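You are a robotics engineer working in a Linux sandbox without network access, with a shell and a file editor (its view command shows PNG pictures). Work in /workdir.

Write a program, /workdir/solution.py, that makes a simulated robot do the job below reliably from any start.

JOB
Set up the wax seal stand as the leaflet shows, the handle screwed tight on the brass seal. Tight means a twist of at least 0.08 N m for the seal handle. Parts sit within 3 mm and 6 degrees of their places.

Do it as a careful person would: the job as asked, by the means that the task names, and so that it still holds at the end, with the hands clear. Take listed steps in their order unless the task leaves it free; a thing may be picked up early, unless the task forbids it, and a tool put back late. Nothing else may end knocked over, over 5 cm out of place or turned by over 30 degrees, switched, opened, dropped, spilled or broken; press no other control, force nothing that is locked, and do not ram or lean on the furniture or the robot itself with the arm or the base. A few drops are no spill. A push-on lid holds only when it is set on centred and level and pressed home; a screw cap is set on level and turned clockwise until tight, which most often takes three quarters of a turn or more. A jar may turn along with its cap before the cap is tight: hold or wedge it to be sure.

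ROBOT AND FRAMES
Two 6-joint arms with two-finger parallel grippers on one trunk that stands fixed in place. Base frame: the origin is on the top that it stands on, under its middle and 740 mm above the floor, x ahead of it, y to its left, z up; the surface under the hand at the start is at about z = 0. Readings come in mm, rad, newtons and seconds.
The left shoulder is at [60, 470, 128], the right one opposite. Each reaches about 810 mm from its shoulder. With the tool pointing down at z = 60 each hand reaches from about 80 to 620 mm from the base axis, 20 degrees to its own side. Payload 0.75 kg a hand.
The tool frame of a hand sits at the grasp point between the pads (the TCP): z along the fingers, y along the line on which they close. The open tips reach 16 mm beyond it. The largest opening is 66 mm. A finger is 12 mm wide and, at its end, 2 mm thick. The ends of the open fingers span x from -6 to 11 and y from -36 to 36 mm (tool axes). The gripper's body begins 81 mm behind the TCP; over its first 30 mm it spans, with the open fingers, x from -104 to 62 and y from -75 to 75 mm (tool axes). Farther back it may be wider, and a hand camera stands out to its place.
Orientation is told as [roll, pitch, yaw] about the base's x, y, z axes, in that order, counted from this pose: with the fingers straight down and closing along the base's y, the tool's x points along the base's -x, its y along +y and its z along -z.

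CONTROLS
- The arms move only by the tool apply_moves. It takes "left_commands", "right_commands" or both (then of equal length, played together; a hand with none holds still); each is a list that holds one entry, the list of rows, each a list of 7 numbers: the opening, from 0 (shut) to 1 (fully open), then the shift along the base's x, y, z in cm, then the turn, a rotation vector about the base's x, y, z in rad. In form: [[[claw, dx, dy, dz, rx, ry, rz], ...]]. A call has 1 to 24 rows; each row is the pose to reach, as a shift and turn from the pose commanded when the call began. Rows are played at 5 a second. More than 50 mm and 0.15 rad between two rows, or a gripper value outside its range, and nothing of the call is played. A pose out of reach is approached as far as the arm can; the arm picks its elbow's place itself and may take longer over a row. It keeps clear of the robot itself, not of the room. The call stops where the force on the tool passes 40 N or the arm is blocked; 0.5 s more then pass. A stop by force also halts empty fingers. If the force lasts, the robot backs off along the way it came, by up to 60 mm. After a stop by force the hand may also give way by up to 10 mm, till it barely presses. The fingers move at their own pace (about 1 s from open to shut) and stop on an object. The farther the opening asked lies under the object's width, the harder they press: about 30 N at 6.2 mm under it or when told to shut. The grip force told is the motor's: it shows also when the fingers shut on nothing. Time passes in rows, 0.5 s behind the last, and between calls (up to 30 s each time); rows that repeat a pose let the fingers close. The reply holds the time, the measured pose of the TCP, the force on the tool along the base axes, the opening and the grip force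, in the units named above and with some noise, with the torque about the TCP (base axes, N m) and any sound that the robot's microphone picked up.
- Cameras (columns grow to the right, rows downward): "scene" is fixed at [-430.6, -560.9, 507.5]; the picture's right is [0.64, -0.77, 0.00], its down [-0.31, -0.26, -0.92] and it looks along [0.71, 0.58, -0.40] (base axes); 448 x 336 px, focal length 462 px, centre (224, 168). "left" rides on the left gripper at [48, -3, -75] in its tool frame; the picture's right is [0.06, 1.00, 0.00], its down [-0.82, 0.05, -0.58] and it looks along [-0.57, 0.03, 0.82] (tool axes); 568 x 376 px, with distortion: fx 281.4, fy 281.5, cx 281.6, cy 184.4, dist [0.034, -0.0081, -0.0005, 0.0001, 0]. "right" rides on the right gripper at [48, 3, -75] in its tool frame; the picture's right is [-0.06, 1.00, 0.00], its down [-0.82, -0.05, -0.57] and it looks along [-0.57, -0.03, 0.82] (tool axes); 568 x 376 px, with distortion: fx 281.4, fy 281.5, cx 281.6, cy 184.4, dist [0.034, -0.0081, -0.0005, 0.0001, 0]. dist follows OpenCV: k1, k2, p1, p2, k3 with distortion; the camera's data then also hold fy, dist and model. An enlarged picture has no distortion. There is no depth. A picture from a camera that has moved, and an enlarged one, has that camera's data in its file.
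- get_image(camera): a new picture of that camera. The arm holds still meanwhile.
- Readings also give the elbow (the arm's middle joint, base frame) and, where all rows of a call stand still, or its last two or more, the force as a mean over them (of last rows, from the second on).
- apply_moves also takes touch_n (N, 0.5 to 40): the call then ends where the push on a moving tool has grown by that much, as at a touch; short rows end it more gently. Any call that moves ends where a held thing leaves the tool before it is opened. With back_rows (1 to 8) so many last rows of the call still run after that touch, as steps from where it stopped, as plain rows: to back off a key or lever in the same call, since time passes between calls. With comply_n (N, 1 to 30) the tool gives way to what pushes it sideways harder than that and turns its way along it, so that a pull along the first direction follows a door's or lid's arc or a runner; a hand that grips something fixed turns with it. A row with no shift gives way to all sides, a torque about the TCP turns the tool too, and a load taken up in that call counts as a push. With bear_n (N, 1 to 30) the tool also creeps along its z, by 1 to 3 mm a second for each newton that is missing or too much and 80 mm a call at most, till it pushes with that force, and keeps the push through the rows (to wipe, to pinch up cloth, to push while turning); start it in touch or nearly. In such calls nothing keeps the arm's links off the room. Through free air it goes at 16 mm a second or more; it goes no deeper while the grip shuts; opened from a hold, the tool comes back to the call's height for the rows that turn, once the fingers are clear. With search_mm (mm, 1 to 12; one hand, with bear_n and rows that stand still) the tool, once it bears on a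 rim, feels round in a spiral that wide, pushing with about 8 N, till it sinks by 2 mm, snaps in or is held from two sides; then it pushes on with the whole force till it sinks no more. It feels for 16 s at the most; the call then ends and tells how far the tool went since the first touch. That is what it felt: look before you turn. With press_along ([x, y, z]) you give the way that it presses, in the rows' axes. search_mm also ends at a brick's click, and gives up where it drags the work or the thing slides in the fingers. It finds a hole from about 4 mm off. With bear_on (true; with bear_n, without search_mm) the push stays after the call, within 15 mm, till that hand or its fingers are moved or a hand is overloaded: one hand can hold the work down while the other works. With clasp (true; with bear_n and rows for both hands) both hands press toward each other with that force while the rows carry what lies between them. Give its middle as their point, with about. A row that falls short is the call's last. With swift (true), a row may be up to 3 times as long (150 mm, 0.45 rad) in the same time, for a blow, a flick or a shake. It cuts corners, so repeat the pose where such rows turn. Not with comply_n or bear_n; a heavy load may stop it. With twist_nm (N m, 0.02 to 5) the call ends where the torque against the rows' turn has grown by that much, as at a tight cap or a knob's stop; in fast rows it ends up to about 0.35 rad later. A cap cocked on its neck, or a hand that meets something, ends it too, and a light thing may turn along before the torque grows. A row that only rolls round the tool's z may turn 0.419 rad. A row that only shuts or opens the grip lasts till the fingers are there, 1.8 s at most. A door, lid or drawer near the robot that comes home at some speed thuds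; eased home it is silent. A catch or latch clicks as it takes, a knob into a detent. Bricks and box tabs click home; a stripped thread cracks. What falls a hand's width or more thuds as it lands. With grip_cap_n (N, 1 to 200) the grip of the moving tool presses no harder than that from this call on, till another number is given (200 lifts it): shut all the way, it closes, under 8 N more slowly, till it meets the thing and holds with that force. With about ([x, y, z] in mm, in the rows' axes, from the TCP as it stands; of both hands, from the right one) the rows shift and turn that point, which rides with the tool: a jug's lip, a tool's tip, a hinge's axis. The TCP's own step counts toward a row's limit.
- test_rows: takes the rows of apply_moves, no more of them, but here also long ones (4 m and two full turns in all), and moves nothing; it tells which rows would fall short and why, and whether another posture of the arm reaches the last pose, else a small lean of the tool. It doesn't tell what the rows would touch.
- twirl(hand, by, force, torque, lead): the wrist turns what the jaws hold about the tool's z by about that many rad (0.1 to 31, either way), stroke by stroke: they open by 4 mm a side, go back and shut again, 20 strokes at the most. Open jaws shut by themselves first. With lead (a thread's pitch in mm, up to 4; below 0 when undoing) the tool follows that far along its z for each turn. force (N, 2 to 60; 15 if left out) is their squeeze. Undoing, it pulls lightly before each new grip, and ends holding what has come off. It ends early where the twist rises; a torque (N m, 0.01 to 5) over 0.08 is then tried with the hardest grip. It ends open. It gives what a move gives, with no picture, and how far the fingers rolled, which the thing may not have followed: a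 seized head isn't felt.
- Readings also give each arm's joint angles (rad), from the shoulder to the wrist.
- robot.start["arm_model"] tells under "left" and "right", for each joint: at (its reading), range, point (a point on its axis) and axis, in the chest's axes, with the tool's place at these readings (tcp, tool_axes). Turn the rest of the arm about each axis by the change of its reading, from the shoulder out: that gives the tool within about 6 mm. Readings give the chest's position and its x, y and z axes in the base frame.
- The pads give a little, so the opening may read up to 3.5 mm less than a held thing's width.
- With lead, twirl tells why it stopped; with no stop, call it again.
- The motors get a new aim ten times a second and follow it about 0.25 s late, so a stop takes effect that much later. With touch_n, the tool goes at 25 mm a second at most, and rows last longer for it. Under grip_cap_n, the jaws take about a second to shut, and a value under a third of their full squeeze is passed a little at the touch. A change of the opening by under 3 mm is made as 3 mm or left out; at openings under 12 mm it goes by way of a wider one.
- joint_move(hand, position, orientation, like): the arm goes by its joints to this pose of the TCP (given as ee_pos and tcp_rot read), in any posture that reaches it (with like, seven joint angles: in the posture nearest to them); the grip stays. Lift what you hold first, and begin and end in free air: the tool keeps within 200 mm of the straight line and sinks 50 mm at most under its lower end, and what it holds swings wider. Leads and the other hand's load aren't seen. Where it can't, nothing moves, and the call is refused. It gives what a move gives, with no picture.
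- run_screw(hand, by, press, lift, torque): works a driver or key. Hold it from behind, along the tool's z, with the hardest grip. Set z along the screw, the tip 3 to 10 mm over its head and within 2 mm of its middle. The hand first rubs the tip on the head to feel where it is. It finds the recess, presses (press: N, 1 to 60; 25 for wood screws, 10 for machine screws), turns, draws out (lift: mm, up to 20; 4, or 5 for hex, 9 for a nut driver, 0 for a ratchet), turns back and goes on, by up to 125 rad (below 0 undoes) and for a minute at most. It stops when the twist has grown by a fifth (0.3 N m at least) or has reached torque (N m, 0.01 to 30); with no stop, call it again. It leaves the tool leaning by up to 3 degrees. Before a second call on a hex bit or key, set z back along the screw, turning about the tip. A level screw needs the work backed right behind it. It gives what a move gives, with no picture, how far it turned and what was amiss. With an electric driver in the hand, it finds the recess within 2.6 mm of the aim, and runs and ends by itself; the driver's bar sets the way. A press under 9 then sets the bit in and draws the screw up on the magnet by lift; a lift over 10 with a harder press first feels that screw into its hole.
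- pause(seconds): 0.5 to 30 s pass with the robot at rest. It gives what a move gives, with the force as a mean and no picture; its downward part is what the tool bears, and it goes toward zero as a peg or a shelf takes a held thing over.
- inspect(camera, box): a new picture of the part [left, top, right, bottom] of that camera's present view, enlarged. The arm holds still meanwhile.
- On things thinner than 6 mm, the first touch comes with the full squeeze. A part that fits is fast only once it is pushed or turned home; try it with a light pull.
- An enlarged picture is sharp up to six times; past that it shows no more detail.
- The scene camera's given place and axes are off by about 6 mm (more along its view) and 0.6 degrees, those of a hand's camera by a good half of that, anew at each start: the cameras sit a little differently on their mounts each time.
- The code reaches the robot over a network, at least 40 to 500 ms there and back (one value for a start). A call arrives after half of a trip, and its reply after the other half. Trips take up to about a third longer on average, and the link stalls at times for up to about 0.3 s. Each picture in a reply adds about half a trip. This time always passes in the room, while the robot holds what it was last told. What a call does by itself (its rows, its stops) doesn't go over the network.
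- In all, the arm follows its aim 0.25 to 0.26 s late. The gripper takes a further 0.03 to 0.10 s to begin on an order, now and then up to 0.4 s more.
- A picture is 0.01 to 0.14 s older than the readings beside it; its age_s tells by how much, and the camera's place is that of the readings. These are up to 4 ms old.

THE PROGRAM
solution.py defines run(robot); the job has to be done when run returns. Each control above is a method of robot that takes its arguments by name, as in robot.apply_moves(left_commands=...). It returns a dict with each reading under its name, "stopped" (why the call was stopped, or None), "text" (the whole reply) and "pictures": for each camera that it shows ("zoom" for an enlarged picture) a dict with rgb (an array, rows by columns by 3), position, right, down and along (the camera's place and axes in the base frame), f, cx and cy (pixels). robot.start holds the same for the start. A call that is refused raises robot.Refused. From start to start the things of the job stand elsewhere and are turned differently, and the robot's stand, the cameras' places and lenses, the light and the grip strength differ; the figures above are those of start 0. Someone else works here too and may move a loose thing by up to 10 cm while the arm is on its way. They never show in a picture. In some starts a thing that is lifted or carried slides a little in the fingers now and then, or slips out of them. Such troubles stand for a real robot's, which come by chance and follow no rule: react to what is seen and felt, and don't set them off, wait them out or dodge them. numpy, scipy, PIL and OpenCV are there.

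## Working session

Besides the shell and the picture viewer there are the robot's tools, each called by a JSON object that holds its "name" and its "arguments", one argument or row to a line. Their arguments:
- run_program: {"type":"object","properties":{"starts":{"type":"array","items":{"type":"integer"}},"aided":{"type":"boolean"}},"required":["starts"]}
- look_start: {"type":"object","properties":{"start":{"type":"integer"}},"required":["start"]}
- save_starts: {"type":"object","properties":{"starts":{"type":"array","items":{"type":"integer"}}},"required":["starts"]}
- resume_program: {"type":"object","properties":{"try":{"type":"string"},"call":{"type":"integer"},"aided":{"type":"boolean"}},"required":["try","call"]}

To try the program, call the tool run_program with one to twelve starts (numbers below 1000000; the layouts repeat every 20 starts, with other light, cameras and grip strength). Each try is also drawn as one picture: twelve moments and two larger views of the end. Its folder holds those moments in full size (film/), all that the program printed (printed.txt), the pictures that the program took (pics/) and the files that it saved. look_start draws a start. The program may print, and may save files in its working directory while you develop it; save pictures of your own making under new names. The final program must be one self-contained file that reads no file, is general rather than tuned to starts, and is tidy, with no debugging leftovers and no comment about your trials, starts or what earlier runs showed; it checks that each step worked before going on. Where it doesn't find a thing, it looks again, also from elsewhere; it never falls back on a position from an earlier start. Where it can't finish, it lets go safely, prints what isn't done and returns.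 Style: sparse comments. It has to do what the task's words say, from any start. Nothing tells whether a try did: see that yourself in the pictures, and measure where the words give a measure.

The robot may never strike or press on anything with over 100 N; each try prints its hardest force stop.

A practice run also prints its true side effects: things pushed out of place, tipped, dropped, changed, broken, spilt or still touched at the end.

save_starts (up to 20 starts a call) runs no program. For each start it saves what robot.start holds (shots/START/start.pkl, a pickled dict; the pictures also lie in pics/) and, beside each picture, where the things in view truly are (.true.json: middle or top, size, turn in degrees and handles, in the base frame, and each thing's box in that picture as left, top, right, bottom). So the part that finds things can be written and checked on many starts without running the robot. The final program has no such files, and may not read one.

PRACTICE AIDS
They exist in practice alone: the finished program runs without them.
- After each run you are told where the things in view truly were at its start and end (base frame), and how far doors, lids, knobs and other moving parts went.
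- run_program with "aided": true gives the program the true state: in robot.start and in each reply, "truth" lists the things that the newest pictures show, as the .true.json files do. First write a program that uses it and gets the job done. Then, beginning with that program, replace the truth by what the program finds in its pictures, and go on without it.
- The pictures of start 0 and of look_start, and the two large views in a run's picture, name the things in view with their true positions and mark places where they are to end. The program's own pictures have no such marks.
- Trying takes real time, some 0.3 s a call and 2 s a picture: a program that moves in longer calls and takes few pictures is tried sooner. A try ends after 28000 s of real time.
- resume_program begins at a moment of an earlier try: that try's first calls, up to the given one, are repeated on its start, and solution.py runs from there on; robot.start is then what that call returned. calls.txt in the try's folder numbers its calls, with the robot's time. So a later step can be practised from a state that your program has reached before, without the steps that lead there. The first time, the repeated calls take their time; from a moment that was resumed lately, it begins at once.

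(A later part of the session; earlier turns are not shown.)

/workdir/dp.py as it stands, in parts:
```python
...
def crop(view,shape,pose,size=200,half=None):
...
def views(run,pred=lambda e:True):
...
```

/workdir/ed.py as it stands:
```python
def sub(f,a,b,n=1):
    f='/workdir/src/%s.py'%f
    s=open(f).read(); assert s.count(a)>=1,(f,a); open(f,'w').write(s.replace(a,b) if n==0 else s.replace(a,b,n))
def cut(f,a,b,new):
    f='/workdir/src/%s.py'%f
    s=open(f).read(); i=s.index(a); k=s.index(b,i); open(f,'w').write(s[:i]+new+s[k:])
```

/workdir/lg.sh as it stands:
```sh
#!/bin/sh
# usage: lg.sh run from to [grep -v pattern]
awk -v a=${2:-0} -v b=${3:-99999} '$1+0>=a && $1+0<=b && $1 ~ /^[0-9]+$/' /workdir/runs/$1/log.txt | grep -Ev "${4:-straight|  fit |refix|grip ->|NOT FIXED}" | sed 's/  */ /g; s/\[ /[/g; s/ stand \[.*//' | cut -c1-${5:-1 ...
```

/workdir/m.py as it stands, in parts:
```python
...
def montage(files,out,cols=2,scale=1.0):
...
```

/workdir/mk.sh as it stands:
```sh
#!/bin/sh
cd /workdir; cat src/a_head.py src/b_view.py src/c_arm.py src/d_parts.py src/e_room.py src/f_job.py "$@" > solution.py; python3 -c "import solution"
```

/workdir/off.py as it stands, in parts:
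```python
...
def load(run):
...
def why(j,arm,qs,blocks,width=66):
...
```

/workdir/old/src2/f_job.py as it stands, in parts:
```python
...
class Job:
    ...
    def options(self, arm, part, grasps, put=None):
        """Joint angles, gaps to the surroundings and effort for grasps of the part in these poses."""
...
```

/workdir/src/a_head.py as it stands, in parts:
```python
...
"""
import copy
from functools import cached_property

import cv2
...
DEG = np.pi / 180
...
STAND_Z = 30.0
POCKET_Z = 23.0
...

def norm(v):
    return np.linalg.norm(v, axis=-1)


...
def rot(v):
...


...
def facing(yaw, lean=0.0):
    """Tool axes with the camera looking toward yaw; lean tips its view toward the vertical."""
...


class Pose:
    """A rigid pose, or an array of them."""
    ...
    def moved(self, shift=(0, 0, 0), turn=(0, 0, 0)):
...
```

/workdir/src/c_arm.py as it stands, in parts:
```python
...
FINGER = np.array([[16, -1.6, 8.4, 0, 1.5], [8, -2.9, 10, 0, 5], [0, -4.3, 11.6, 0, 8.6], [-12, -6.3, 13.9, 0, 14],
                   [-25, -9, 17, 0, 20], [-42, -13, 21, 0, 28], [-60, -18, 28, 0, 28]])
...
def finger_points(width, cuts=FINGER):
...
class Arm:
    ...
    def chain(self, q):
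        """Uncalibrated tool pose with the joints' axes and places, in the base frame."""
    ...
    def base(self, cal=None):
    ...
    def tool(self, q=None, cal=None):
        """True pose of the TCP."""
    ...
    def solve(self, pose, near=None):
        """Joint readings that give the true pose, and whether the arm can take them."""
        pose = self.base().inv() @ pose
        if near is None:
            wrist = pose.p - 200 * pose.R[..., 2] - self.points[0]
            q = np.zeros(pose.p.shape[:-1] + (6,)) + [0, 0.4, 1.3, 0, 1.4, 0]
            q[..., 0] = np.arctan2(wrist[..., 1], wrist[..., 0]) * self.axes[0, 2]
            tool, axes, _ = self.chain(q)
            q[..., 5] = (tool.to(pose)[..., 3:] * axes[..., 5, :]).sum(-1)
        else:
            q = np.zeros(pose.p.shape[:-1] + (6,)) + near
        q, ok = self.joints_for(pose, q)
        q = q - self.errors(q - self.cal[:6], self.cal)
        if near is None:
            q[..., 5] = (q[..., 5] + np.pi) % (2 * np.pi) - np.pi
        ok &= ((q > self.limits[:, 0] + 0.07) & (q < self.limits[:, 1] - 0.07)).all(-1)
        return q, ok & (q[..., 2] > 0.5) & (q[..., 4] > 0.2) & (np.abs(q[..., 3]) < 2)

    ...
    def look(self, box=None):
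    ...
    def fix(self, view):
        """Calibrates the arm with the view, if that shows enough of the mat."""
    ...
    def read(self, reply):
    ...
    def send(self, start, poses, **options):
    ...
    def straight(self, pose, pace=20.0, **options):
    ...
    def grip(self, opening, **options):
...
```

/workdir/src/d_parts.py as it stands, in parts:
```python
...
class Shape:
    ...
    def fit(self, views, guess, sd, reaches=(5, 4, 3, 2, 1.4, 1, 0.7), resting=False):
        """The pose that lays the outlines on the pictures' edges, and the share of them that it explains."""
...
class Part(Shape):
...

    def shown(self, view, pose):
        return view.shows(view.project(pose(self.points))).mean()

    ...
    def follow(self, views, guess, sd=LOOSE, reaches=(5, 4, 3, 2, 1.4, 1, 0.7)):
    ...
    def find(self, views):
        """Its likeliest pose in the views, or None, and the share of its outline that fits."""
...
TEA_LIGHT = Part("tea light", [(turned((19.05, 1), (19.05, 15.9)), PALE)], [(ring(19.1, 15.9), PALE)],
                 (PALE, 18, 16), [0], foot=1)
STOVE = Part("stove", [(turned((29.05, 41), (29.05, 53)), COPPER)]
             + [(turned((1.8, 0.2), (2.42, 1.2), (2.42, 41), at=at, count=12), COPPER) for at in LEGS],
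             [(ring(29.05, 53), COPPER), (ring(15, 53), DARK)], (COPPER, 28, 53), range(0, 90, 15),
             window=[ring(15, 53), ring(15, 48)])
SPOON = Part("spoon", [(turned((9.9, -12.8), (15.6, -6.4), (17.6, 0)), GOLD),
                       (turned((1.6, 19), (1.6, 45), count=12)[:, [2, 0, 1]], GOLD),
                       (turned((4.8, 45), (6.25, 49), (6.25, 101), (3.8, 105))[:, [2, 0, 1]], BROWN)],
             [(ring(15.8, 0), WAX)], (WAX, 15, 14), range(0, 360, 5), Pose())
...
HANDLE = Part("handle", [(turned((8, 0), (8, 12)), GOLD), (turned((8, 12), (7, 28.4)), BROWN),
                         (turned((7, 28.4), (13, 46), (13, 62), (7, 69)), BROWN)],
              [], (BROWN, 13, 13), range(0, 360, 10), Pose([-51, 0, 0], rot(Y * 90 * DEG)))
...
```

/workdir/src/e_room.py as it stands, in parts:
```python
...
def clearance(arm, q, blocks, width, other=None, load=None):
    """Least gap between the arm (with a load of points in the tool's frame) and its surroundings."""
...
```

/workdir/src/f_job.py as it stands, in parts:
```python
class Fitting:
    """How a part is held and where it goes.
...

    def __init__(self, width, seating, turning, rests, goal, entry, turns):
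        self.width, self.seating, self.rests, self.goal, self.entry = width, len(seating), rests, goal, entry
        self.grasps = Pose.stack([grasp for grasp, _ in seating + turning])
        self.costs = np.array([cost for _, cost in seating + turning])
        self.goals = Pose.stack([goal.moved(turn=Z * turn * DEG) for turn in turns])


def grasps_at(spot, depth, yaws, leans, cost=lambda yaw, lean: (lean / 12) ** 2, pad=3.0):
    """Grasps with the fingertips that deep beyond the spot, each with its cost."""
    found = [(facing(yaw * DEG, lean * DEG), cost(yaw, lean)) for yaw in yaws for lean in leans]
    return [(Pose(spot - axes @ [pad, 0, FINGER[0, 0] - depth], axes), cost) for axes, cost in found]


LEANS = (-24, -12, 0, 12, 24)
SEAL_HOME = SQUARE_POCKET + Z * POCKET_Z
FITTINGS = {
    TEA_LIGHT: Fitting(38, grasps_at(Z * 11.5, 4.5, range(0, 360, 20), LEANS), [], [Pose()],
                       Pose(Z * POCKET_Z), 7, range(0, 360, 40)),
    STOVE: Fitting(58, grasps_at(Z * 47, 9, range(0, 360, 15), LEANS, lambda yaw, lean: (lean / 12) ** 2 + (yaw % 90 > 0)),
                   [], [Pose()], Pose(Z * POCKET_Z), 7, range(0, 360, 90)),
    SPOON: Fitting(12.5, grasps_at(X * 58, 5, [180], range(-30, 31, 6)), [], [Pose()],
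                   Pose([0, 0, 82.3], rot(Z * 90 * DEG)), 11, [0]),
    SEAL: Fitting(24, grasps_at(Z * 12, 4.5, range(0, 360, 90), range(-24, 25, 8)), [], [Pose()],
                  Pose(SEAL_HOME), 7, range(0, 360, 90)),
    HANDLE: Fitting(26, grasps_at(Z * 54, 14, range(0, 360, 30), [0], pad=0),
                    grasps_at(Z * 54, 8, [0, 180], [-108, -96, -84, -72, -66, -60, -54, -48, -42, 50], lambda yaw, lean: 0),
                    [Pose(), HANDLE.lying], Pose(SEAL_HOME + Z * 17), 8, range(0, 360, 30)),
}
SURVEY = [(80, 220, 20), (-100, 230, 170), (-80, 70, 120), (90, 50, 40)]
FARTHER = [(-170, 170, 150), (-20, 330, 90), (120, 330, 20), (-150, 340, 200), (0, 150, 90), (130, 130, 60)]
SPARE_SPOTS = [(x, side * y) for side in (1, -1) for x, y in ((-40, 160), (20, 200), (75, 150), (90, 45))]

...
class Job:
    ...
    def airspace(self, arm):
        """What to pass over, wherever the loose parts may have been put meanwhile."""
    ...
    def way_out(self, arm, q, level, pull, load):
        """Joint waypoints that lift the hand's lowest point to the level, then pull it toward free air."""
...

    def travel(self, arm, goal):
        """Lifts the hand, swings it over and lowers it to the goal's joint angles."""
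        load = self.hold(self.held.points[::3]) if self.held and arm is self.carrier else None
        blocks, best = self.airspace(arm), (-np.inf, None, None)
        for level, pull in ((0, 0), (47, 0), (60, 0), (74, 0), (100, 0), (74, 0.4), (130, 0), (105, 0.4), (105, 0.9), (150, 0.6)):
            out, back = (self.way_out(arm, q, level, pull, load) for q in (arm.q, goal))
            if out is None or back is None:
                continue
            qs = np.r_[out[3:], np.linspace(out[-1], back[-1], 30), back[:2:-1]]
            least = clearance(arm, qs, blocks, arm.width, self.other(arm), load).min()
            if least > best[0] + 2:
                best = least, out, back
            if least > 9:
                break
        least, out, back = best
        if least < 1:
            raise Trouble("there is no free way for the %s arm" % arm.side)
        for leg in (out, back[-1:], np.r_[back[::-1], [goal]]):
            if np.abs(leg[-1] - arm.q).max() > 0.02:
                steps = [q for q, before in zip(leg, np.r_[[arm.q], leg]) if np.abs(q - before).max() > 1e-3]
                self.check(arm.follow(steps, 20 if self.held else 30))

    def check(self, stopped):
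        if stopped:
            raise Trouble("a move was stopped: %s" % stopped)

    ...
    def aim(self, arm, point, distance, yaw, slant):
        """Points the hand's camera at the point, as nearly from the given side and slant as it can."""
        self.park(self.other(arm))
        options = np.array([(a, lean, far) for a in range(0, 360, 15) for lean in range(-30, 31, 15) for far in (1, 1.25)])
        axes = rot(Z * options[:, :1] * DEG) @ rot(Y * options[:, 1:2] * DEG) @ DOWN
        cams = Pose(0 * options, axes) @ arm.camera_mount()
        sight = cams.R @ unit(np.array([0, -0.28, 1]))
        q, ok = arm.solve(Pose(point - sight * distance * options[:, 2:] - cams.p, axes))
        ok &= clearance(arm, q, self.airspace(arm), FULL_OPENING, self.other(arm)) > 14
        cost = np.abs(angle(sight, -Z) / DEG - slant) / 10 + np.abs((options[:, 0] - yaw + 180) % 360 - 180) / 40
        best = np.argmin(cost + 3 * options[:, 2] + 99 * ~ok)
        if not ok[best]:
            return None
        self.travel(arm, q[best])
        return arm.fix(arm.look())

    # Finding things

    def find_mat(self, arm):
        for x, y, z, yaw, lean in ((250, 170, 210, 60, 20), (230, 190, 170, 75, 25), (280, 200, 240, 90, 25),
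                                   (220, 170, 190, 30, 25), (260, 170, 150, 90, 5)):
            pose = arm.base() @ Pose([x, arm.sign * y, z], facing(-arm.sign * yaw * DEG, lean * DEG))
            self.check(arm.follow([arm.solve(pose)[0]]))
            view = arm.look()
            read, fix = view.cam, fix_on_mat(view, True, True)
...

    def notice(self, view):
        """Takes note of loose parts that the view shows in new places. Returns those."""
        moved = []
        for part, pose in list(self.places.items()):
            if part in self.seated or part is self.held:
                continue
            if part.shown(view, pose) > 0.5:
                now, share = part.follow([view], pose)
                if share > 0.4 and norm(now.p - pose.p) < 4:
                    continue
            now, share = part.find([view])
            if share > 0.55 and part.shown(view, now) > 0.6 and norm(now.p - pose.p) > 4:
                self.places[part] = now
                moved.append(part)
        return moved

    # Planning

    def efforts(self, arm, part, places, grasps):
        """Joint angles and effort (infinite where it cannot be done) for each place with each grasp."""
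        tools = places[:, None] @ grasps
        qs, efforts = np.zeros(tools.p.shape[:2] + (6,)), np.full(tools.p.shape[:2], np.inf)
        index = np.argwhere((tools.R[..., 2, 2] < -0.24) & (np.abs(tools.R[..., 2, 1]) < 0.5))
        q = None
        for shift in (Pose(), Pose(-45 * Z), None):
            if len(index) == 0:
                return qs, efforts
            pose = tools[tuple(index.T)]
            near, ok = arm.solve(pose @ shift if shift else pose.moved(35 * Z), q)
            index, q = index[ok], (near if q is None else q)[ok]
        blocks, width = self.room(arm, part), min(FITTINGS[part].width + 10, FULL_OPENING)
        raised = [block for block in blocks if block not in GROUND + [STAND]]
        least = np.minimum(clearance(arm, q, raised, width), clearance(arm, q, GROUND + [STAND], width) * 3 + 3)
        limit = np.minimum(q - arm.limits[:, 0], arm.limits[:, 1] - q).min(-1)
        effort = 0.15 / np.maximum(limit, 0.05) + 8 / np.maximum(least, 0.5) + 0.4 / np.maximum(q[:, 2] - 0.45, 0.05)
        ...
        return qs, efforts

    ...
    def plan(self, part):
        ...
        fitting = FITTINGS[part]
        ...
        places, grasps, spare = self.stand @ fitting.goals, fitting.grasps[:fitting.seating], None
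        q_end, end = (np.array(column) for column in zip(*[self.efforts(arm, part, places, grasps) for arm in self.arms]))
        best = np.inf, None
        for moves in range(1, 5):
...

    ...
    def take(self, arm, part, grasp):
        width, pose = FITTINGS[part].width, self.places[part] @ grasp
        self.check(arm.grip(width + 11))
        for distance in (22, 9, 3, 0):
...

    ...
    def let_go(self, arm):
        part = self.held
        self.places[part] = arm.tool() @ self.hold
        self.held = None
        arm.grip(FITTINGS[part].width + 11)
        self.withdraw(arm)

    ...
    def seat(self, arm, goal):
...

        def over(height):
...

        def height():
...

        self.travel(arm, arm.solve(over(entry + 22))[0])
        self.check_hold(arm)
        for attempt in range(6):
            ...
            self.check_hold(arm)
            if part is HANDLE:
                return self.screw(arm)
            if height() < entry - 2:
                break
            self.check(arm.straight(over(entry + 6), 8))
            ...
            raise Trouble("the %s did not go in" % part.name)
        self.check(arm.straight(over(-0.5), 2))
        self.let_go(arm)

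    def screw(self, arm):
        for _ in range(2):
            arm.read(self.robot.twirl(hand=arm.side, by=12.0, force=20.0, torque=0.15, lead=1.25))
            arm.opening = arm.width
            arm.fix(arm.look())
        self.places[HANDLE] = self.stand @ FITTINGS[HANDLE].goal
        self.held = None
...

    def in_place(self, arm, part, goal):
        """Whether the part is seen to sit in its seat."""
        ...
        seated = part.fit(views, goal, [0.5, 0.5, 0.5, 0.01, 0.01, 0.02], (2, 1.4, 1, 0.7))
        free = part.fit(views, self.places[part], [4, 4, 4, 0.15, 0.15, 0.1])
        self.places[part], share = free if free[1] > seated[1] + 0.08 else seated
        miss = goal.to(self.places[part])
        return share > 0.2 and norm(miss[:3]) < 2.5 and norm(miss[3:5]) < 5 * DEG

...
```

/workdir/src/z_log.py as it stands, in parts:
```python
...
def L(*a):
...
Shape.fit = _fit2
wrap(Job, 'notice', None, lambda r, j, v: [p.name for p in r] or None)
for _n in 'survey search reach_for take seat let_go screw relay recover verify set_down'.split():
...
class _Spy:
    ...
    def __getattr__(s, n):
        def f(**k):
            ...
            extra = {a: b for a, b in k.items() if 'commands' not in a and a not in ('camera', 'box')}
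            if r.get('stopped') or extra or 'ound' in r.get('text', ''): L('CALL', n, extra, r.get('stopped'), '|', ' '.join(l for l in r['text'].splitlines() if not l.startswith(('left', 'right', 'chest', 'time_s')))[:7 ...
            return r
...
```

```bash
cd /workdir && cat > t1.py <<'E'
exec(open('off.py').read())
j=load('014_start2')
for a in j.arms: why(j,a,[a.q],j.airspace(a))
def travel(arm,goal):
    print('goal'); why(j,arm,[goal],j.airspace(arm)); why(j,arm,np.linspace(arm.q,goal,8),j.airspace(arm)); raise SystemExit
j.travel=travel
spots = [(x, side * y, -side * yaw) for side in (1, -1) for x, y, yaw in FARTHER + SURVEY]
import glob
print(len([e for e in pickle.load(open('runs/014_start2/views.pkl','rb')) if e['call']>28]))
x,y,yaw=spots[3]; j.aim(j.arms[0],[x,y,10],270,yaw,22)
E
python3 t1.py
```

```text
[ 0.43 -0.39  2.08  0.08  1.46  0.12] [ 78. 336. 192.] hand 74 blk [353.   0.  70.] ball [ -92.    0. -120.   42.] | fore 214 [-138.  441.   -1.] | elbow 30 | other 553
[ 0.27 -0.3   1.88 -0.04  1.53 -0.07] [ 133. -429.  228.] hand 45 blk [353.   0.  70.] ball [ -92.    0. -120.   42.] | fore 220 [353.   0.  70.] | elbow 47 | other 553
3
goal
[ 2.96 -0.73  2.4  -0.24  1.89 -0.78] [-193.  370.  188.] hand 24 blk [-138.  441.   -1.] ball [ -1.6 -33.   16.    0. ] | fore 173 [-138.  441.   -1.] | elbow 27 | other 712
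[ 0.43 -0.39  2.08  0.08  1.46  0.12] [ 78. 336. 192.] hand 74 blk [353.   0.  70.] ball [ -92.    0. -120.   42.] | fore 214 [-138.  441.   -1.] | elbow 30 | other 553
[ 0.79 -0.44  2.13  0.03  1.52 -0.01] [ 16. 292. 190.] hand 111 blk [-138.  441.   -1.] ball [  8.4 -33.   16.    0. ] | fore 208 [-138.  441.   -1.] | elbow 2 | other 492
[ 1.15 -0.49  2.17 -0.01  1.58 -0.14] [-48. 275. 189.] hand 79 blk [-138.  441.   -1.] ball [  8.4 -34.5  16.    0. ] | fore 203 [-138.  441.   -1.] | elbow -26 | other 467
[ 1.51 -0.54  2.22 -0.06  1.64 -0.27] [-105.  279.  188.] hand 49 blk [-138.  441.   -1.] ball [  8.4 -34.5  16.    0. ] | fore 197 [-138.  441.   -1.] | elbow -47 | other 509
[ 1.88 -0.59  2.27 -0.1   1.71 -0.4 ] [-148.  299.  187.] hand 26 blk [-138.  441.   -1.] ball [  8.4 -34.5  16.    0. ] | fore 191 [-138.  441.   -1.] | elbow -56 | other 574
[ 2.24 -0.64  2.31 -0.15  1.77 -0.53] [-175.  325.  187.] hand 19 blk [-138.  441.   -1.] ball [ -1.6 -34.5  16.    0. ] | fore 186 [-138.  441.   -1.] | elbow -47 | other 619
[ 2.6  -0.68  2.36 -0.2   1.83 -0.65] [-189.  350.  187.] hand 21 blk [-138.  441.   -1.] ball [ -1.6 -34.5  16.    0. ] | fore 180 [-138.  441.   -1.] | elbow -19 | other 674
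[ 2.96 -0.73  2.4  -0.24  1.89 -0.78] [-193.  370.  188.] hand 24 blk [-138.  441.   -1.] ball [ -1.6 -33.   16.    0. ] | fore 173 [-138.  441.   -1.] | elbow 27 | other 712
```

```bash
cd /workdir && python3 - <<'E'
from ed import *
cut('f_job','    def travel(self, arm, goal):','    def check(self','''    def route(self, arm, start, goal):
        """Legs of joint waypoints that lift the hand, swing it over and lower it, or None."""
        load = self.hold(self.held.points[::3]) if self.held and arm is self.carrier else None
        blocks, best = self.airspace(arm), (0, None)
        for level, pull in ((0, 0), (47, 0), (60, 0), (74, 0), (100, 0), (74, 0.4), (130, 0), (105, 0.4), (105, 0.9), (150, 0.6)):
            out, back = (self.way_out(arm, q, level, pull, load) for q in (start, goal))
            if out is None or back is None:
                continue
            qs = np.r_[out[3:], np.linspace(out[-1], back[-1], 30), back[:2:-1]]
            least = clearance(arm, qs, blocks, arm.width, self.other(arm), load).min()
            if least > best[0] + 2:
                best = least, [out, back[-1:], np.r_[back[::-1], [goal]]]
            if least > 9:
                break
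        return best[1]

    def travel(self, arm, goal):
        legs = self.route(arm, arm.q, goal)
        if legs is None:
            via = arm.solve(arm.base() @ Pose([290, arm.sign * 160, 200], facing(-arm.sign)))[0]
            via[5] = (arm.q[5] + goal[5]) / 2
            first, second = self.route(arm, arm.q, via), self.route(arm, via, goal)
            if first is None or second is None:
                raise Blocked("there is no free way for the %s arm" % arm.side)
            legs = first + second
        for leg in legs:
            if np.abs(leg[-1] - arm.q).max() > 0.02:
                steps = [q for q, before in zip(leg, np.r_[[arm.q], leg]) if np.abs(q - before).max() > 1e-3]
                self.check(arm.follow(steps, 20 if self.held else 30))

''')
sub('a_head','def norm(v):','''class Blocked(Trouble):
    """A move was not begun, as something is in its way."""


def norm(v):''')
cut('f_job','        best = np.argmin(cost + 3 * options','    # Finding things','''        cost += 3 * options[:, 2] + 4 * np.maximum(np.abs(q[:, 0]) - 1.8, 0)
        for goal in q[ok][np.argsort(cost[ok])[:5]]:
            with suppress(Blocked):
                self.travel(arm, goal)
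                return arm.fix(arm.look())
        return None

''')
sub('a_head','import copy\n','import copy\nfrom contextlib import suppress\n')
sub('f_job','for side in (1, -1) for x, y, yaw in FARTHER + SURVEY]','for x, y, yaw in LOOKOUTS for side in (1, -1)]')
cut('f_job','FARTHER = ','SPARE_SPOTS','''LOOKOUTS = [(-60, 200, 80), (80, 170, 80), (-90, 60, 60), (90, 40, 110), (-20, 330, 90), (-170, 170, 110), (120, 330, 20),
            (-150, 300, 130), (170, 140, 30)]
''')
cut('f_job','FITTINGS = {','    SPOON: Fitting','''FITTINGS = {
    TEA_LIGHT: Fitting(38, grasps_at(Z * 10, 6, range(0, 360, 20), LEANS) + grasps_at(Z * 12, 4, range(0, 360, 20), LEANS, 4),
                       [], [Pose()], Pose(Z * POCKET_Z), 7, range(0, 360, 40)),
    STOVE: Fitting(58, grasps_at(Z * 47, 17, range(0, 360, 90), LEANS)
                   + grasps_at(Z * 47, 17, [yaw for yaw in range(0, 360, 15) if yaw % 90], LEANS, 1),
                   [], [Pose()], Pose(Z * POCKET_Z), 7, range(0, 360, 90)),
''')
sub('f_job','''Fitting(24, grasps_at(Z * 12, 4.5, range(0, 360, 90), range(-24, 25, 8)), [], [Pose()],
                  Pose(SEAL_HOME)''','''Fitting(24, grasps_at(Z * 10, 7, range(0, 360, 90), LEANS) + grasps_at(Z * 12, 4, range(0, 360, 90), LEANS, 6),
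                  [], [Pose()], Pose(SEAL_HOME)''')
sub('f_job','grasps_at(X * 58, 5,','grasps_at(X * 57, 6,')
sub('f_job','grasps_at(Z * 54, 8, [0, 180], [-108, -96, -84, -72, -66, -60, -54, -48, -42, 50], lambda yaw, lean: 0)','grasps_at(Z * 54, 10, [0, 180], [-108, -96, -84, -72, -66, -60, -54, -48, -42, 50], level=False)')
cut('f_job','def grasps_at','LEANS = ','''def grasps_at(spot, depth, yaws, leans, cost=0, level=True, pad=3.0):
    """Grasps with the fingertips that deep beyond the spot, each with its cost; `level` ones should not lean."""
    found = [(facing(yaw * DEG, lean * DEG), cost + level * (lean / 12) ** 2) for yaw in yaws for lean in leans]
    return [(Pose(spot - axes @ [pad, 0, FINGER[0, 0] - depth], axes), cost) for axes, cost in found]


''')
sub('f_job','''        q_end, end = (np.array(column) for column in zip(*[self.efforts(arm, part, places, grasps) for arm in self.arms]))
''','''        ends = [self.efforts(arm, part, places.moved(Z * fitting.drop), grasps) for arm in self.arms]
        q_end, end = (np.array(column) for column in zip(*ends))
''')
sub('f_job','goal, entry, turns):','goal, entry, turns, drop=0.0):')
sub('f_job','        self.costs = np','        self.drop = drop\n        self.costs = np')
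sub('f_job','Pose(Z * POCKET_Z), 7, range(0, 360, 40))','Pose(Z * POCKET_Z), 7, range(0, 360, 40), 3.5)')
sub('f_job','Pose(SEAL_HOME), 7, range(0, 360, 90))','Pose(SEAL_HOME), 7, range(0, 360, 90), 4.2)')
sub('f_job','''            if height() < entry - 2:
''','''            if height() < entry - 2 + 0.1 * lowest():
''')
sub('f_job','''        self.travel(arm, arm.solve(over(entry + 22))[0])
''','''        def lowest():
            """The height at which the fingertips reach the stand's top."""
            return max(STAND_Z - over(0)(finger_points(arm.width)[0])[:, 2].min(), 0)

        self.travel(arm, arm.solve(over(entry + 22))[0])
''')
sub('f_job','''        self.check(arm.straight(over(-0.5), 2))
''','''        if height() > lowest():
            self.check(arm.straight(over(lowest() - 0.5), 2))
''')
sub('f_job','''        self.places[part] = arm.tool() @ self.hold
        self.held = None
''','''        self.places[part] = arm.tool() @ self.hold
        self.held = None
''')
sub('f_job','''        free = part.fit(views, self.places[part], [4, 4, 4, 0.15, 0.15, 0.1])
        self.places[part], share = free if free[1] > seated[1] + 0.08 else seated
''','''        others = [part.fit(views, guess, [4, 4, 4, 0.15, 0.15, 0.1]) for guess in (goal, goal.moved(Z * FITTINGS[part].entry))]
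        other = max(others, key=lambda fit: fit[1])
        self.places[part], share = other if other[1] > seated[1] + 0.08 else seated
''')
E
./mk.sh src/z_log.py
```

```text
(no output)
```

{"name": "run_program", "arguments": {
  "starts": [2,9]
}}

```text
start 2: the program ran to its end; ended at 169 s after 118 calls; force stops 0; side effects: none; picture: runs/016_start2/film.png
truly, at the start (base frame, mm): tea light middle [306.0, 90.0, 15.0], turned 148.0 degrees; wax stove middle [301.0, -110.0, 35.0], turned 121.0 degrees; melting spoon middle [155.0, 246.0, 15.0], turned 25.0 degrees; brass seal middle [107.0, -220.0, 21.0], turned 28.0 degrees; seal handle middle [276.0, -206.0, 20.0], turned 94.0 degrees; wax seal stand leaflet middle [484.0, 8.0, 133.0], turned -94.0 degrees; marble stand middle [195.0, 25.0, 47.0], turned -90.0 degrees; wax seal board middle [215.0, 25.0, 10.0], turned -90.0 degrees; jute twine middle [530.0, -405.0, 37.0], turned 90.0 degrees
truly, at the end (base frame, mm): tea light middle [195.0, 25.0, 30.0], turned 144.0 degrees; wax stove middle [195.0, 25.0, 50.0], turned 179.0 degrees; melting spoon middle [155.0, 246.0, 15.0], turned 25.0 degrees; brass seal middle [107.0, -220.0, 21.0], turned 28.0 degrees; seal handle middle [278.0, -205.0, 20.0], turned 33.0 degrees; marble stand middle [195.0, 25.0, 47.0], turned -90.0 degrees; wax seal board middle [215.0, 25.0, 10.0], turned -90.0 degrees; jute twine middle [530.0, -405.0, 37.0], turned 90.0 degrees; wax seal stand leaflet middle [484.0, 8.0, 133.0], turned -94.0 degrees
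EXC Trouble('the spoon could not be put in its place')

start 9: the program ran to its end; ended at 611 s after 361 calls; force stops 0; side effects: none; picture: runs/016_start9/film.png
truly, at the start (base frame, mm): tea light middle [290.0, 191.0, 15.0], turned 78.0 degrees; wax stove middle [331.0, -54.0, 35.0], turned -1.0 degrees; melting spoon middle [170.0, 168.0, 15.0], turned -77.0 degrees; brass seal middle [192.0, -243.0, 21.0], turned 115.0 degrees; seal handle middle [264.0, -268.0, 20.0], turned 0.0 degrees; marble stand middle [195.0, -25.0, 47.0], turned -90.0 degrees; wax seal stand leaflet middle [499.0, 14.0, 133.0], turned -85.0 degrees; wax seal board middle [215.0, -25.0, 10.0], turned -90.0 degrees; jute twine middle [530.0, -455.0, 37.0], turned 90.0 degrees
truly, at the end (base frame, mm): tea light middle [196.0, -24.0, 30.0], turned 40.0 degrees; wax stove middle [195.0, -24.0, 50.0], turned 0.0 degrees; melting spoon middle [195.0, 20.0, 80.0], turned -90.0 degrees; brass seal middle [195.0, -93.0, 36.0], turned -180.0 degrees; seal handle middle [195.0, -93.0, 78.0], turned -46.0 degrees; marble stand middle [195.0, -25.0, 47.0], turned -90.0 degrees; wax seal board middle [215.0, -25.0, 10.0], turned -90.0 degrees; wax seal stand leaflet middle [499.0, 14.0, 133.0], turned -85.0 degrees; envelope pack middle [520.0, 465.0, 10.0], turned -83.0 degrees
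EXC Trouble('the handle could not be put in its place')
```

```bash
cd /workdir && ./lg.sh 016_start2 108 118 | head -12; ./lg.sh 016_start9 150 310 'straight|  fit |refix|grip ->|find ->' 700
```

```text
 108 in_place -> True stove miss [-0.5 -0.34 -0.22 0.13 0.21 -0.3 ]
 108 reach_for spoon
 108 plan -> spoon left grasp [4.6 294.83 26.08] [130.4 118. -6.6] lean 6 goal [0.18 0.12 82.16] [0. 0. 90.] True
 113 find -> spoon [-0.54 239.57 21.46] [5.5 1. -155.3] 0.74
 113 find -> handle [-99.53 186.92 15.71] [-29.4 79.8 33. ] 0.34
 116 find -> spoon [-0.61 239.05 21.43] [5.6 1.1 -155.1] 0.70
 116 find -> handle [-105.16 204.32 14.94] [-2.9 80.5 3.4] 0.33
 116 search spoon 
 118 find -> spoon [-0.4 239.9 21.13] [2.3 -2.1 -154.7] 0.69
 118 plan TROUBLE no grasp was found for the spoon
 118 reach_for TROUBLE no grasp was found for the spoon
 118 recover spoon
 152 check_hold -> spoon part [-15.78 153.32 35. ] [-3.1 4. 103.5]
 152 seat left 
 156 check_hold -> spoon part [1.99 0.1 110.55] [0.6 -0.4 90.3]
 161 check_hold -> spoon part [1.05 1.42 95.02] [0.1 -0.6 90. ]
 168 check_hold -> spoon part [-0.36 -0.37 87.81] [0.6 -4.3 89.9]
 169 let_go left
 174 in_place -> False spoon miss [-0.15 -0.45 0.3 -0.39 -7.69 0.4 ]
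 174 reach_for spoon
 174 plan -> spoon left grasp [-1.35 53.74 92.05] [122.8 123.4 7.9] lean 8 goal [0.25 0.14 82.25] [0. -0. 90.] True
 182 follow spoon 3 [0.41 0.16 82.99] [-5.9 -5.8 90.1] moved [0.15 0.47 0.48 0.31 0.3 -0.05] 0.82
 182 take left spoon 
 192 check_hold -> spoon part [-0.01 1.18 91.73] [-5.1 -6.7 89.8]
 192 seat left 
 196 check_hold -> spoon part [0.43 0.33 121.03] [-0.6 0.2 90.4]
 201 check_hold -> spoon part [0.69 -0.12 96.51] [0.1 -0. 89.9]
 209 check_hold -> spoon part [0.83 0.62 89.85] [-0.3 0.2 89.8]
 210 let_go left
 215 in_place -> True spoon miss [-0.12 0.02 -0.02 0.08 -0.4 0.12]
 215 reach_for seal
 215 plan -> seal right grasp [0.17 -216.57 26.97] [40. -175.5 0. ] lean 0 goal [0.42 -67.84 22.96] [0. -0. 90.] True
 222 follow seal 3 [-2.75 -218.15 8.06] [0. 0. 25.3] moved [-0.21 -0.28 0.09 0.02 0. -0.39] 0.84
 222 take right seal 
 234 check_hold -> seal part [-0.15 -218.43 22.85] [-0.3 -0.3 26.1]
 234 seat right 
 239 check_hold -> seal part [1.41 -67.47 50.21] [-0.2 0.4 89.7]
 244 check_hold -> seal part [-0.61 -67.89 33.17] [0.1 0.2 89.6]
 248 check_hold -> seal part [0.78 -68.2 26.69] [-0.2 -0.2 90. ]
 248 let_go right
 253 in_place -> True seal miss [-0.18 -0.21 -0.31 -0.01 0. -0.55]
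 253 reach_for handle
 253 plan -> handle right grasp [45.5 -243.24 25.73] [-178.8 -1.2 -19.7] lean 13 goal [-40. -160. 8.] [0. 0. 150.] False
 263 follow handle 3 [102.95 -244.17 16. ] [119.8 1.7 -132.7] moved [-0.54 -1.69 0.6 -0.01 0.42 0.86] 0.76
 263 take right handle 
 272 check_hold -> handle part [103.54 -243.11 31.19] [118.4 2.9 -133.1]
 272 set_down right 
 276 fix -> NOT FIXED
 277 check_hold -> handle part [-38.54 -159.95 32.68] [-0.4 0.4 150. ]
 281 let_go right
 284 reach_for handle
 284 plan -> handle right grasp [-40. -160. 64.] [127.3 -127.3 0. ] lean 0 goal [0.51 -67.98 39.97] [0. -0. 149.8] True
 292 follow handle 3 [-43.81 -158.71 7.93] [0. 0. 149.6] moved [-3.81 1.29 -0.07 -0. 0.01 -0.37] 0.69
 292 take right handle 
 301 check_hold -> handle part [-43.21 -158.7 21.37] [-1.3 -0.6 149.6]
 301 seat right 
 305 check_hold -> handle part [-0.76 -68.63 67.33] [0.4 1. 150.1]
 310 check_hold -> handle part [0.46 -67.09 49.67] [0.2 0.3 150.4]
```

View /workdir/runs/016_start9/film.png

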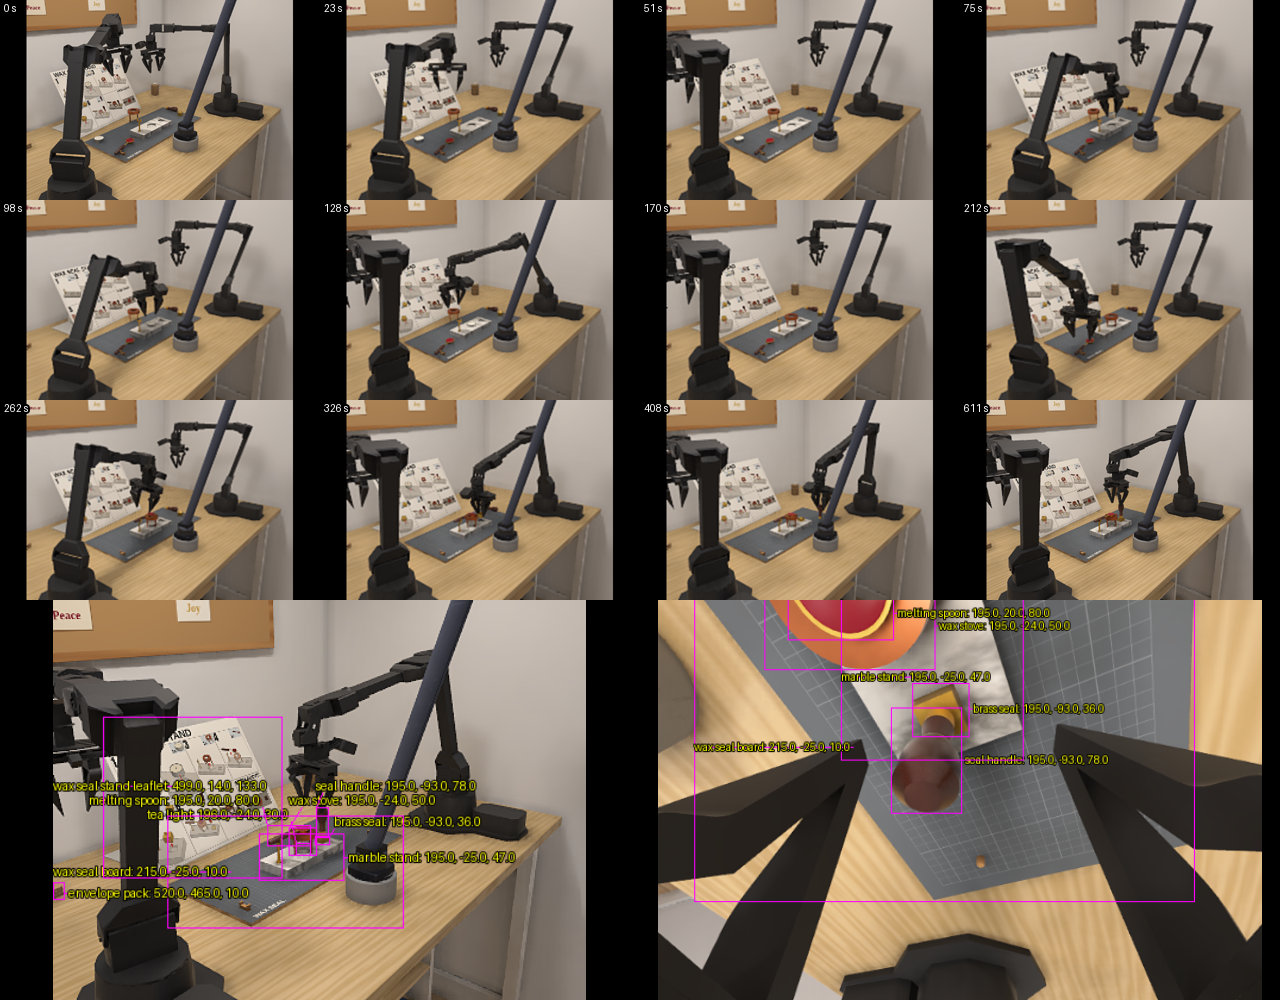

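```bash
cd /workdir && ./lg.sh 016_start9 310 345 'refix|find ->' 800 | head -44; grep -h -i -A3 '"name": "seal handle"' shots/9/pics/*scene*.true.json | head; python3 -c "
import json,glob
for f in glob.glob('shots/9/pics/*scene*.true.json'):
    for t in json.load(open(f)): 
        if 'handle' in t['name'] or 'spoon' in t['name']: print(t)
"
```

```text
 310 fit handle moved [0.06 -0.01 -0.01 0.01 -0.03 -0. ] 0.55
 310 fit handle moved [0.16 -0.03 -0.34 -0.01 -0.17 0.08] 0.54
 310 fit handle moved [0.19 -0.03 -0.43 -0.02 -0.22 0.23] 0.55
 310 check_hold -> handle part [0.46 -67.09 49.67] [0.2 0.3 150.4]
 311 straight -> err [0.79 0.86 0.37] F [5.9 13.1 0.7] 
 312 straight -> err [-0.29 -0.14 -0.25] F [6. 14.7 0.1] 
 313 straight -> err [-0.44 -0.58 0.98] F [-1. -3.7 0.5] 
 315 fit handle moved [0.15 -0.03 -0.01 0.03 0.14 0. ] 0.52
 315 fit handle moved [0.22 -0.08 -0.21 0.05 0.04 -0.01] 0.53
 315 fit handle moved [0.23 -0.08 -0.26 0.08 0.03 -0.08] 0.52
 315 check_hold -> handle part [-0.17 -68.14 44.76] [0.2 -0.3 150.4]
 315 screw right
 316 CALL twirl {'hand': 'right', 'by': 12.0, 'force': 20.0, 'torque': 0.15, 'lead': 1.25} None | fingers rolled: 5.69 strokes: 6
 318 CALL twirl {'hand': 'right', 'by': 12.0, 'force': 20.0, 'torque': 0.15, 'lead': 1.25} None | fingers rolled: 0.873 strokes: 2
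 320 grip -> 45 45.0
 321 straight -> err [0.06 0.15 0.17] F [-1. 0.9 -7.8] 
 322 straight -> err [0.75 -0.24 -0.95] F [-1.2 -2. -8.3] 
 324 fit handle moved [-0.76 -1.03 0.17 -0.4 0.74 -0.11] 0.33
 324 fit handle moved [3.94 4.51 -1.24 9.17 -5.8 0.55] 0.47
 324 fit handle moved [-0.24 -0.07 -4.43 0.17 0.65 0.31] 0.59
 324 in_place -> False handle miss [-0.24 -0.07 3.57 0.17 0.65 0.31]
 324 reach_for handle
 324 plan -> handle right grasp [0.91 -68.23 99.53] [127.2 -126.9 -0.9] lean 1 goal [0.21 -67.81 39.87] [0. -0. 150.] True
 325 grip -> 66.0 66.0
 325 reach_for TROUBLE there is no free way for the right arm
 325 recover handle
 326 grip -> 37 36.6
 327 straight -> err [0.05 -0.28 1.2 ] F [-4.7 1.3 -7.5] 
 328 straight -> err [-0.35 -0.21 2.77] F [-9.3 1.7 -8.3] 
 328 reach_for handle
 328 plan -> handle right grasp [0.91 -68.23 99.53] [127.2 -126.9 -0.9] lean 1 goal [0.21 -67.81 39.87] [0. -0. 150.] True
 329 reach_for TROUBLE there is no free way for the right arm
 329 recover handle
 330 grip -> 37 36.6
 331 straight -> err [-0.57 -0.27 0.58] F [-2. 1.6 -7.3] 
 332 straight -> err [1.74 -1.18 -1.49] F [-7.6 3.5 -8.4] 
 332 reach_for handle
 332 plan -> handle right grasp [0.91 -68.23 99.53] [127.2 -126.9 -0.9] lean 1 goal [0.21 -67.81 39.87] [0. -0. 150.] True
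 333 reach_for TROUBLE there is no free way for the right arm
 333 recover handle
 334 grip -> 37 36.6
 335 straight -> err [0.25 0.03 -1. ] F [0.3 -0.4 -7. ] 
 336 straight -> err [0.63 0.12 -0.1 ] F [-8.6 1.2 -7.9] 
 336 reach_for handle
{"time_s": 0.0, "things": [{"name": "tea light", "centre": [290.0, 191.0, 15.0], "size": [38.0, 38.0, 14.0], "yaw": 78.0, "tilt": 0, "foot_top_z": [8.0, 23.0], "box": [114, 228, 130, 241]}, {"name": "wax stove", "centre": [331.0, -54.0, 35.0], "size": [58.0, 58.0, 53.0], "yaw": -1.0, "tilt": 0, "foot_top_z": [8.0, 61.0], "box": [170, 182, 190, 205]}, {"name": "melting spoon", "centre": [170.0, 168.0, 15.0], "size": [122.0, 35.0, 20.0], "yaw": -77.0, "tilt": 4, "foot_top_z": [1.0, 30.0], "box": [148, 232, 181, 260]}, {"name": "brass seal", "centre": [192.0, -243.0, 21.0], "size": [24.0, 24.0, 25.0], "yaw": 115.0, "tilt": 0, "foot_top_z": [8.0, 33.0], "box": [254, 186, 263, 196]}, {"name": "seal handle", "centre": [264.0, -268.0, 20.0], "size": [26.0, 26.0, 69.0], "yaw": 0.0, "tilt": 84, "foot_top_z": [3.0, 36.0], "box": [234, 179, 254, 188]}, {"name": "marble stand", "centre": [195.0, -25.0, 47.0], "size": [192.0, 80.0, 79.0], "yaw": -90.0, "tilt": 0, "foot_top_z": [8.0, 87.0], "box": [174, 196, 244, 235]}, {"name": "wax seal stand leaflet", "centre": [499.0, 14.0, 133.0], "size": [420.0, 193.0, 265.0], "yaw": -85.0, "tilt": 0, "foot_top_z": [0.0, 265.0], "box": [39, 98, 192, 233]}, {"name": "wax seal board", "centre": [215.0, -25.0, 10.0], "size": [520.0, 240.0, 20.0], "yaw": -90.0, "tilt": 0, "foot_top_z": [0.0, 20.0], "box": [97, 180, 294, 275]}, {"name": "jute twine", "centre": [530.0, -455.0, 37.0], "size": [50.0, 50.0, 74.0], "yaw": 90.0, "tilt": 0, "foot_top_z": [0.0, 74.0], "box": [209, 139, 223, 161]}]}Traceback (most recent call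 last):
  File "<string>", line 5, in <module>
    if 'handle' in t['name'] or 'spoon' in t['name']: print(t)
                   ~^^^^^^^^
TypeError: string indices must be integers, not 'str'
```

```bash
cd /workdir && cat > t1.py <<'E'
from dp import *
V=views('016_start9',lambda e:e['call'] in(310,315,324,168,174))
ims=[crop(v,HANDLE,v.tool@v.hold if v.e['held'] else Pose([0,-68,43.5]),380) for v in V[2:]]+[crop(v,SPOON,v.tool@v.hold if v.e['held'] else Pose([0,0,82.3],rot(Z*90*DEG)),380) for v in V[:2]]
V=views('016_start2',lambda e:e['call'] in(116,))
ims+=[crop(V[0],SPOON,Pose([-.6,239.3,21.4],rot(np.array([5.6,1.1,-155.1])*DEG)),380)]
m.montage(ims,'v/a.png',3)
E
python3 t1.py; ./lg.sh 016_start9 160 174 'refix|find ->'
```

```text
 161 fit spoon moved [0.01 0.05 0.36 -0.01 0.38 -0.07] 0.72
 161 check_hold -> spoon part [1.05 1.42 95.02] [0.1 -0.6 90. ]
 162 straight -> err [-1.23 -0. -0.32] F [0.9 -4.7 3.8] 
 163 straight -> err [1.07 0.6 -0.08] F [-0.7 3.5 1.6] 
 164 straight -> err [0.12 -1.34 -0.1 ] F [1.2 -4.8 4.7] 
 165 straight -> err [0.08 0.17 -0.73] F [0.8 0.8 -0.3] 
 166 straight -> err [-0.56 -0.88 2.42] F [0.1 -0.8 4.7] 
 168 fit spoon moved [-0. -0.02 0.35 -0. 0.48 0.02] 0.59
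 168 fit spoon moved [1.34 -0.1 -0.25 0.02 0.15 0.08] 0.61
 168 fit spoon moved [0.53 -0.18 4.14 -2.55 3.46 0.23] 0.76
 168 check_hold -> spoon part [-0.36 -0.37 87.81] [0.6 -4.3 89.9]
 169 straight -> err [-0.14 0.53 1.49] F [3.3 -14.9 4.4] 
 169 let_go left
 170 grip -> 23.5 23.6
 171 straight -> err [0.74 0.31 -3.93] F [-1.4 -0.7 -7.8] 
 172 straight -> err [0.55 -0.64 -0.96] F [-0.3 -2.5 -6.7] 
 174 fit spoon moved [-0.02 -0.13 0.29 -0.22 -0.29 0.48] 0.70
 174 fit spoon moved [-0.15 -0.45 0.3 -0.39 -7.69 0.4 ] 0.84
 174 fit spoon moved [0.08 1.4 -3.52 -5.92 12.6 -0.1 ] 0.63
 174 in_place -> False spoon miss [-0.15 -0.45 0.3 -0.39 -7.69 0.4 ]
 174 reach_for spoon
 174 plan -> spoon left grasp [-1.35 53.74 92.05] [122.8 123.4 7.9] lean 8 goal [0.25 0.14 82.25] [0. -0. 90.] True
```

View /workdir/v/a.png

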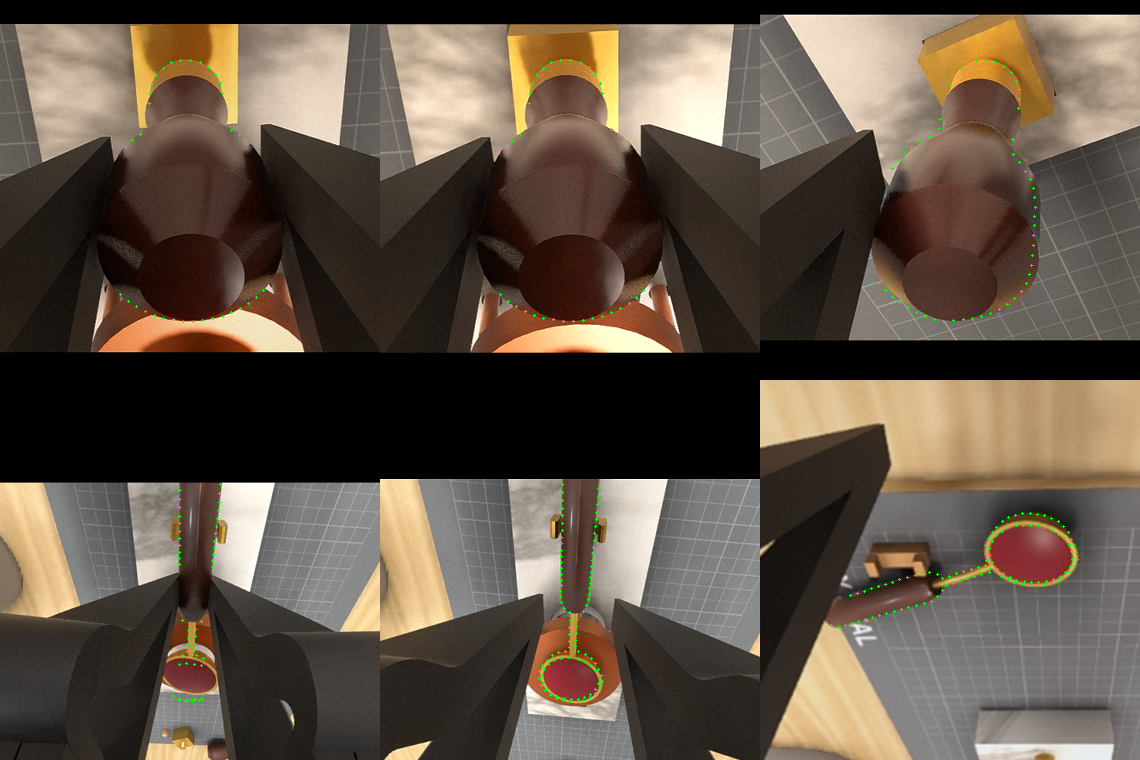

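```bash
cd /workdir && python3 - <<'E'
from ed import *
cut('c_arm','''        if near is None:
            q[..., 5] = (q[..., 5] + np.pi)''','        return q, ok & (q[..., 2]','''        low, high = self.limits[:, 0] + 0.07, self.limits[:, 1] - 0.07
        if near is None:
            q[..., 5] = (q[..., 5] + np.pi) % (2 * np.pi) - np.pi
        else:
            low, high = np.minimum(low, near - 0.04), np.maximum(high, near + 0.04)
        ok &= ((q > low) & (q < high)).all(-1)
''')
sub('f_job','Fitting(12.5, grasps_at(X * 57, 6, [180], range(-30, 31, 6)), [], [Pose()],',
 '''Fitting(12.5, [grasp for x, cost in ((56, 0), (50, 1), (63, 2), (94, 8))
                          for grasp in grasps_at(X * x, 6, [180], range(-30, 31, 6), cost)],
                   [grasp for x in (56, 70, 82, 95) for grasp in grasps_at(X * x, 6, [0, 180], LEANS, x / 20)], [Pose()],''')
sub('f_job','Pose(SEAL_HOME + Z * 17), 8,','Pose(SEAL_HOME + Z * 20.5), 4.5,')
sub('f_job','FITTINGS[part].width + 10, FULL','FITTINGS[part].width + 8, FULL')
sub('f_job','width + 11','width + 9',0)
cut('f_job','    def notice(self, view):','    # Planning','''    def notice(self, view):
        """Takes note of loose parts that the view shows in new places. Returns whether there are any."""
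        moved = False
        for part, pose in list(self.places.items()):
            if part in self.seated or part is self.held:
                continue
            now, share = part.follow([view], pose) if part.shown(view, pose) > 0.5 else (None, 0)
            if share < 0.6:
                now, share = max((now, share), part.find([view]), key=lambda fit: fit[1])
            if share > 0.55 and part.shown(view, now) > 0.6 and part.apart(now, pose) > 5:
                self.places[part], moved = now, True
        return moved

''')
sub('d_parts','    def shown(self, view, pose):','''    def apart(self, a, b):
        """How far its shape in one pose stands off that in the other."""
        return norm(a(self.points)[:, None] - b(self.points)).min(1).max()

    def shown(self, view, pose):''')
sub('f_job','''            if part is HANDLE:
                return self.screw(arm)
''','')
sub('f_job','''        if height() > lowest():
            self.check(arm.straight(over(lowest() - 0.5), 2))
        self.let_go(arm)
''','''        if height() > lowest():
            self.check(arm.straight(over(lowest() - 0.5), 2))
        if part is HANDLE:
            self.screw(arm)
        self.let_go(arm)
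''')
cut('f_job','    def screw(self, arm):','    def in_place','''    def screw(self, arm):
        for _ in range(2):
            arm.read(self.robot.twirl(hand=arm.side, by=12.0, force=20.0, torque=0.15, lead=1.25))
            arm.opening = arm.width

''')
sub('f_job','< 5 * DEG','< 4 * DEG')
sub('z_log',"lambda r, j, v: [p.name for p in r] or None","lambda r, j, v: r or None")
sub('z_log',"if not l.startswith(('left', 'right', 'chest', 'time_s')))","if not l.startswith(('left_', 'right_', 'chest', 'time_s', 'left joints', 'right joints')))")
E
cat > src/dev_twist.py <<'E'


def _screw(self, arm):
    for _ in range(2):
        r = self.robot.twirl(hand=arm.side, by=12.0, force=20.0, torque=0.15, lead=1.25)
        arm.read(r); arm.opening = arm.width
        L('TEXT', repr(r['text']), list(r), arm.q)
    arm.grip(0)
    for turn in [.03] * 8 + [-.03] * 20:
        if not -2.9 < arm.q[5] < 2.9: L('limit')
        t = arm.chain(arm.q)[0]
        arm.send(Pose(), [Pose(R=rot(t.R[:, 2] * turn))] * 3)
        L('TW', turn, '%.3f' % arm.q[5], arm.reply[arm.side + '_torque'])
Job.screw = _screw
E
./mk.sh src/dev_twist.py src/z_log.py
```

```text
(no output)
```

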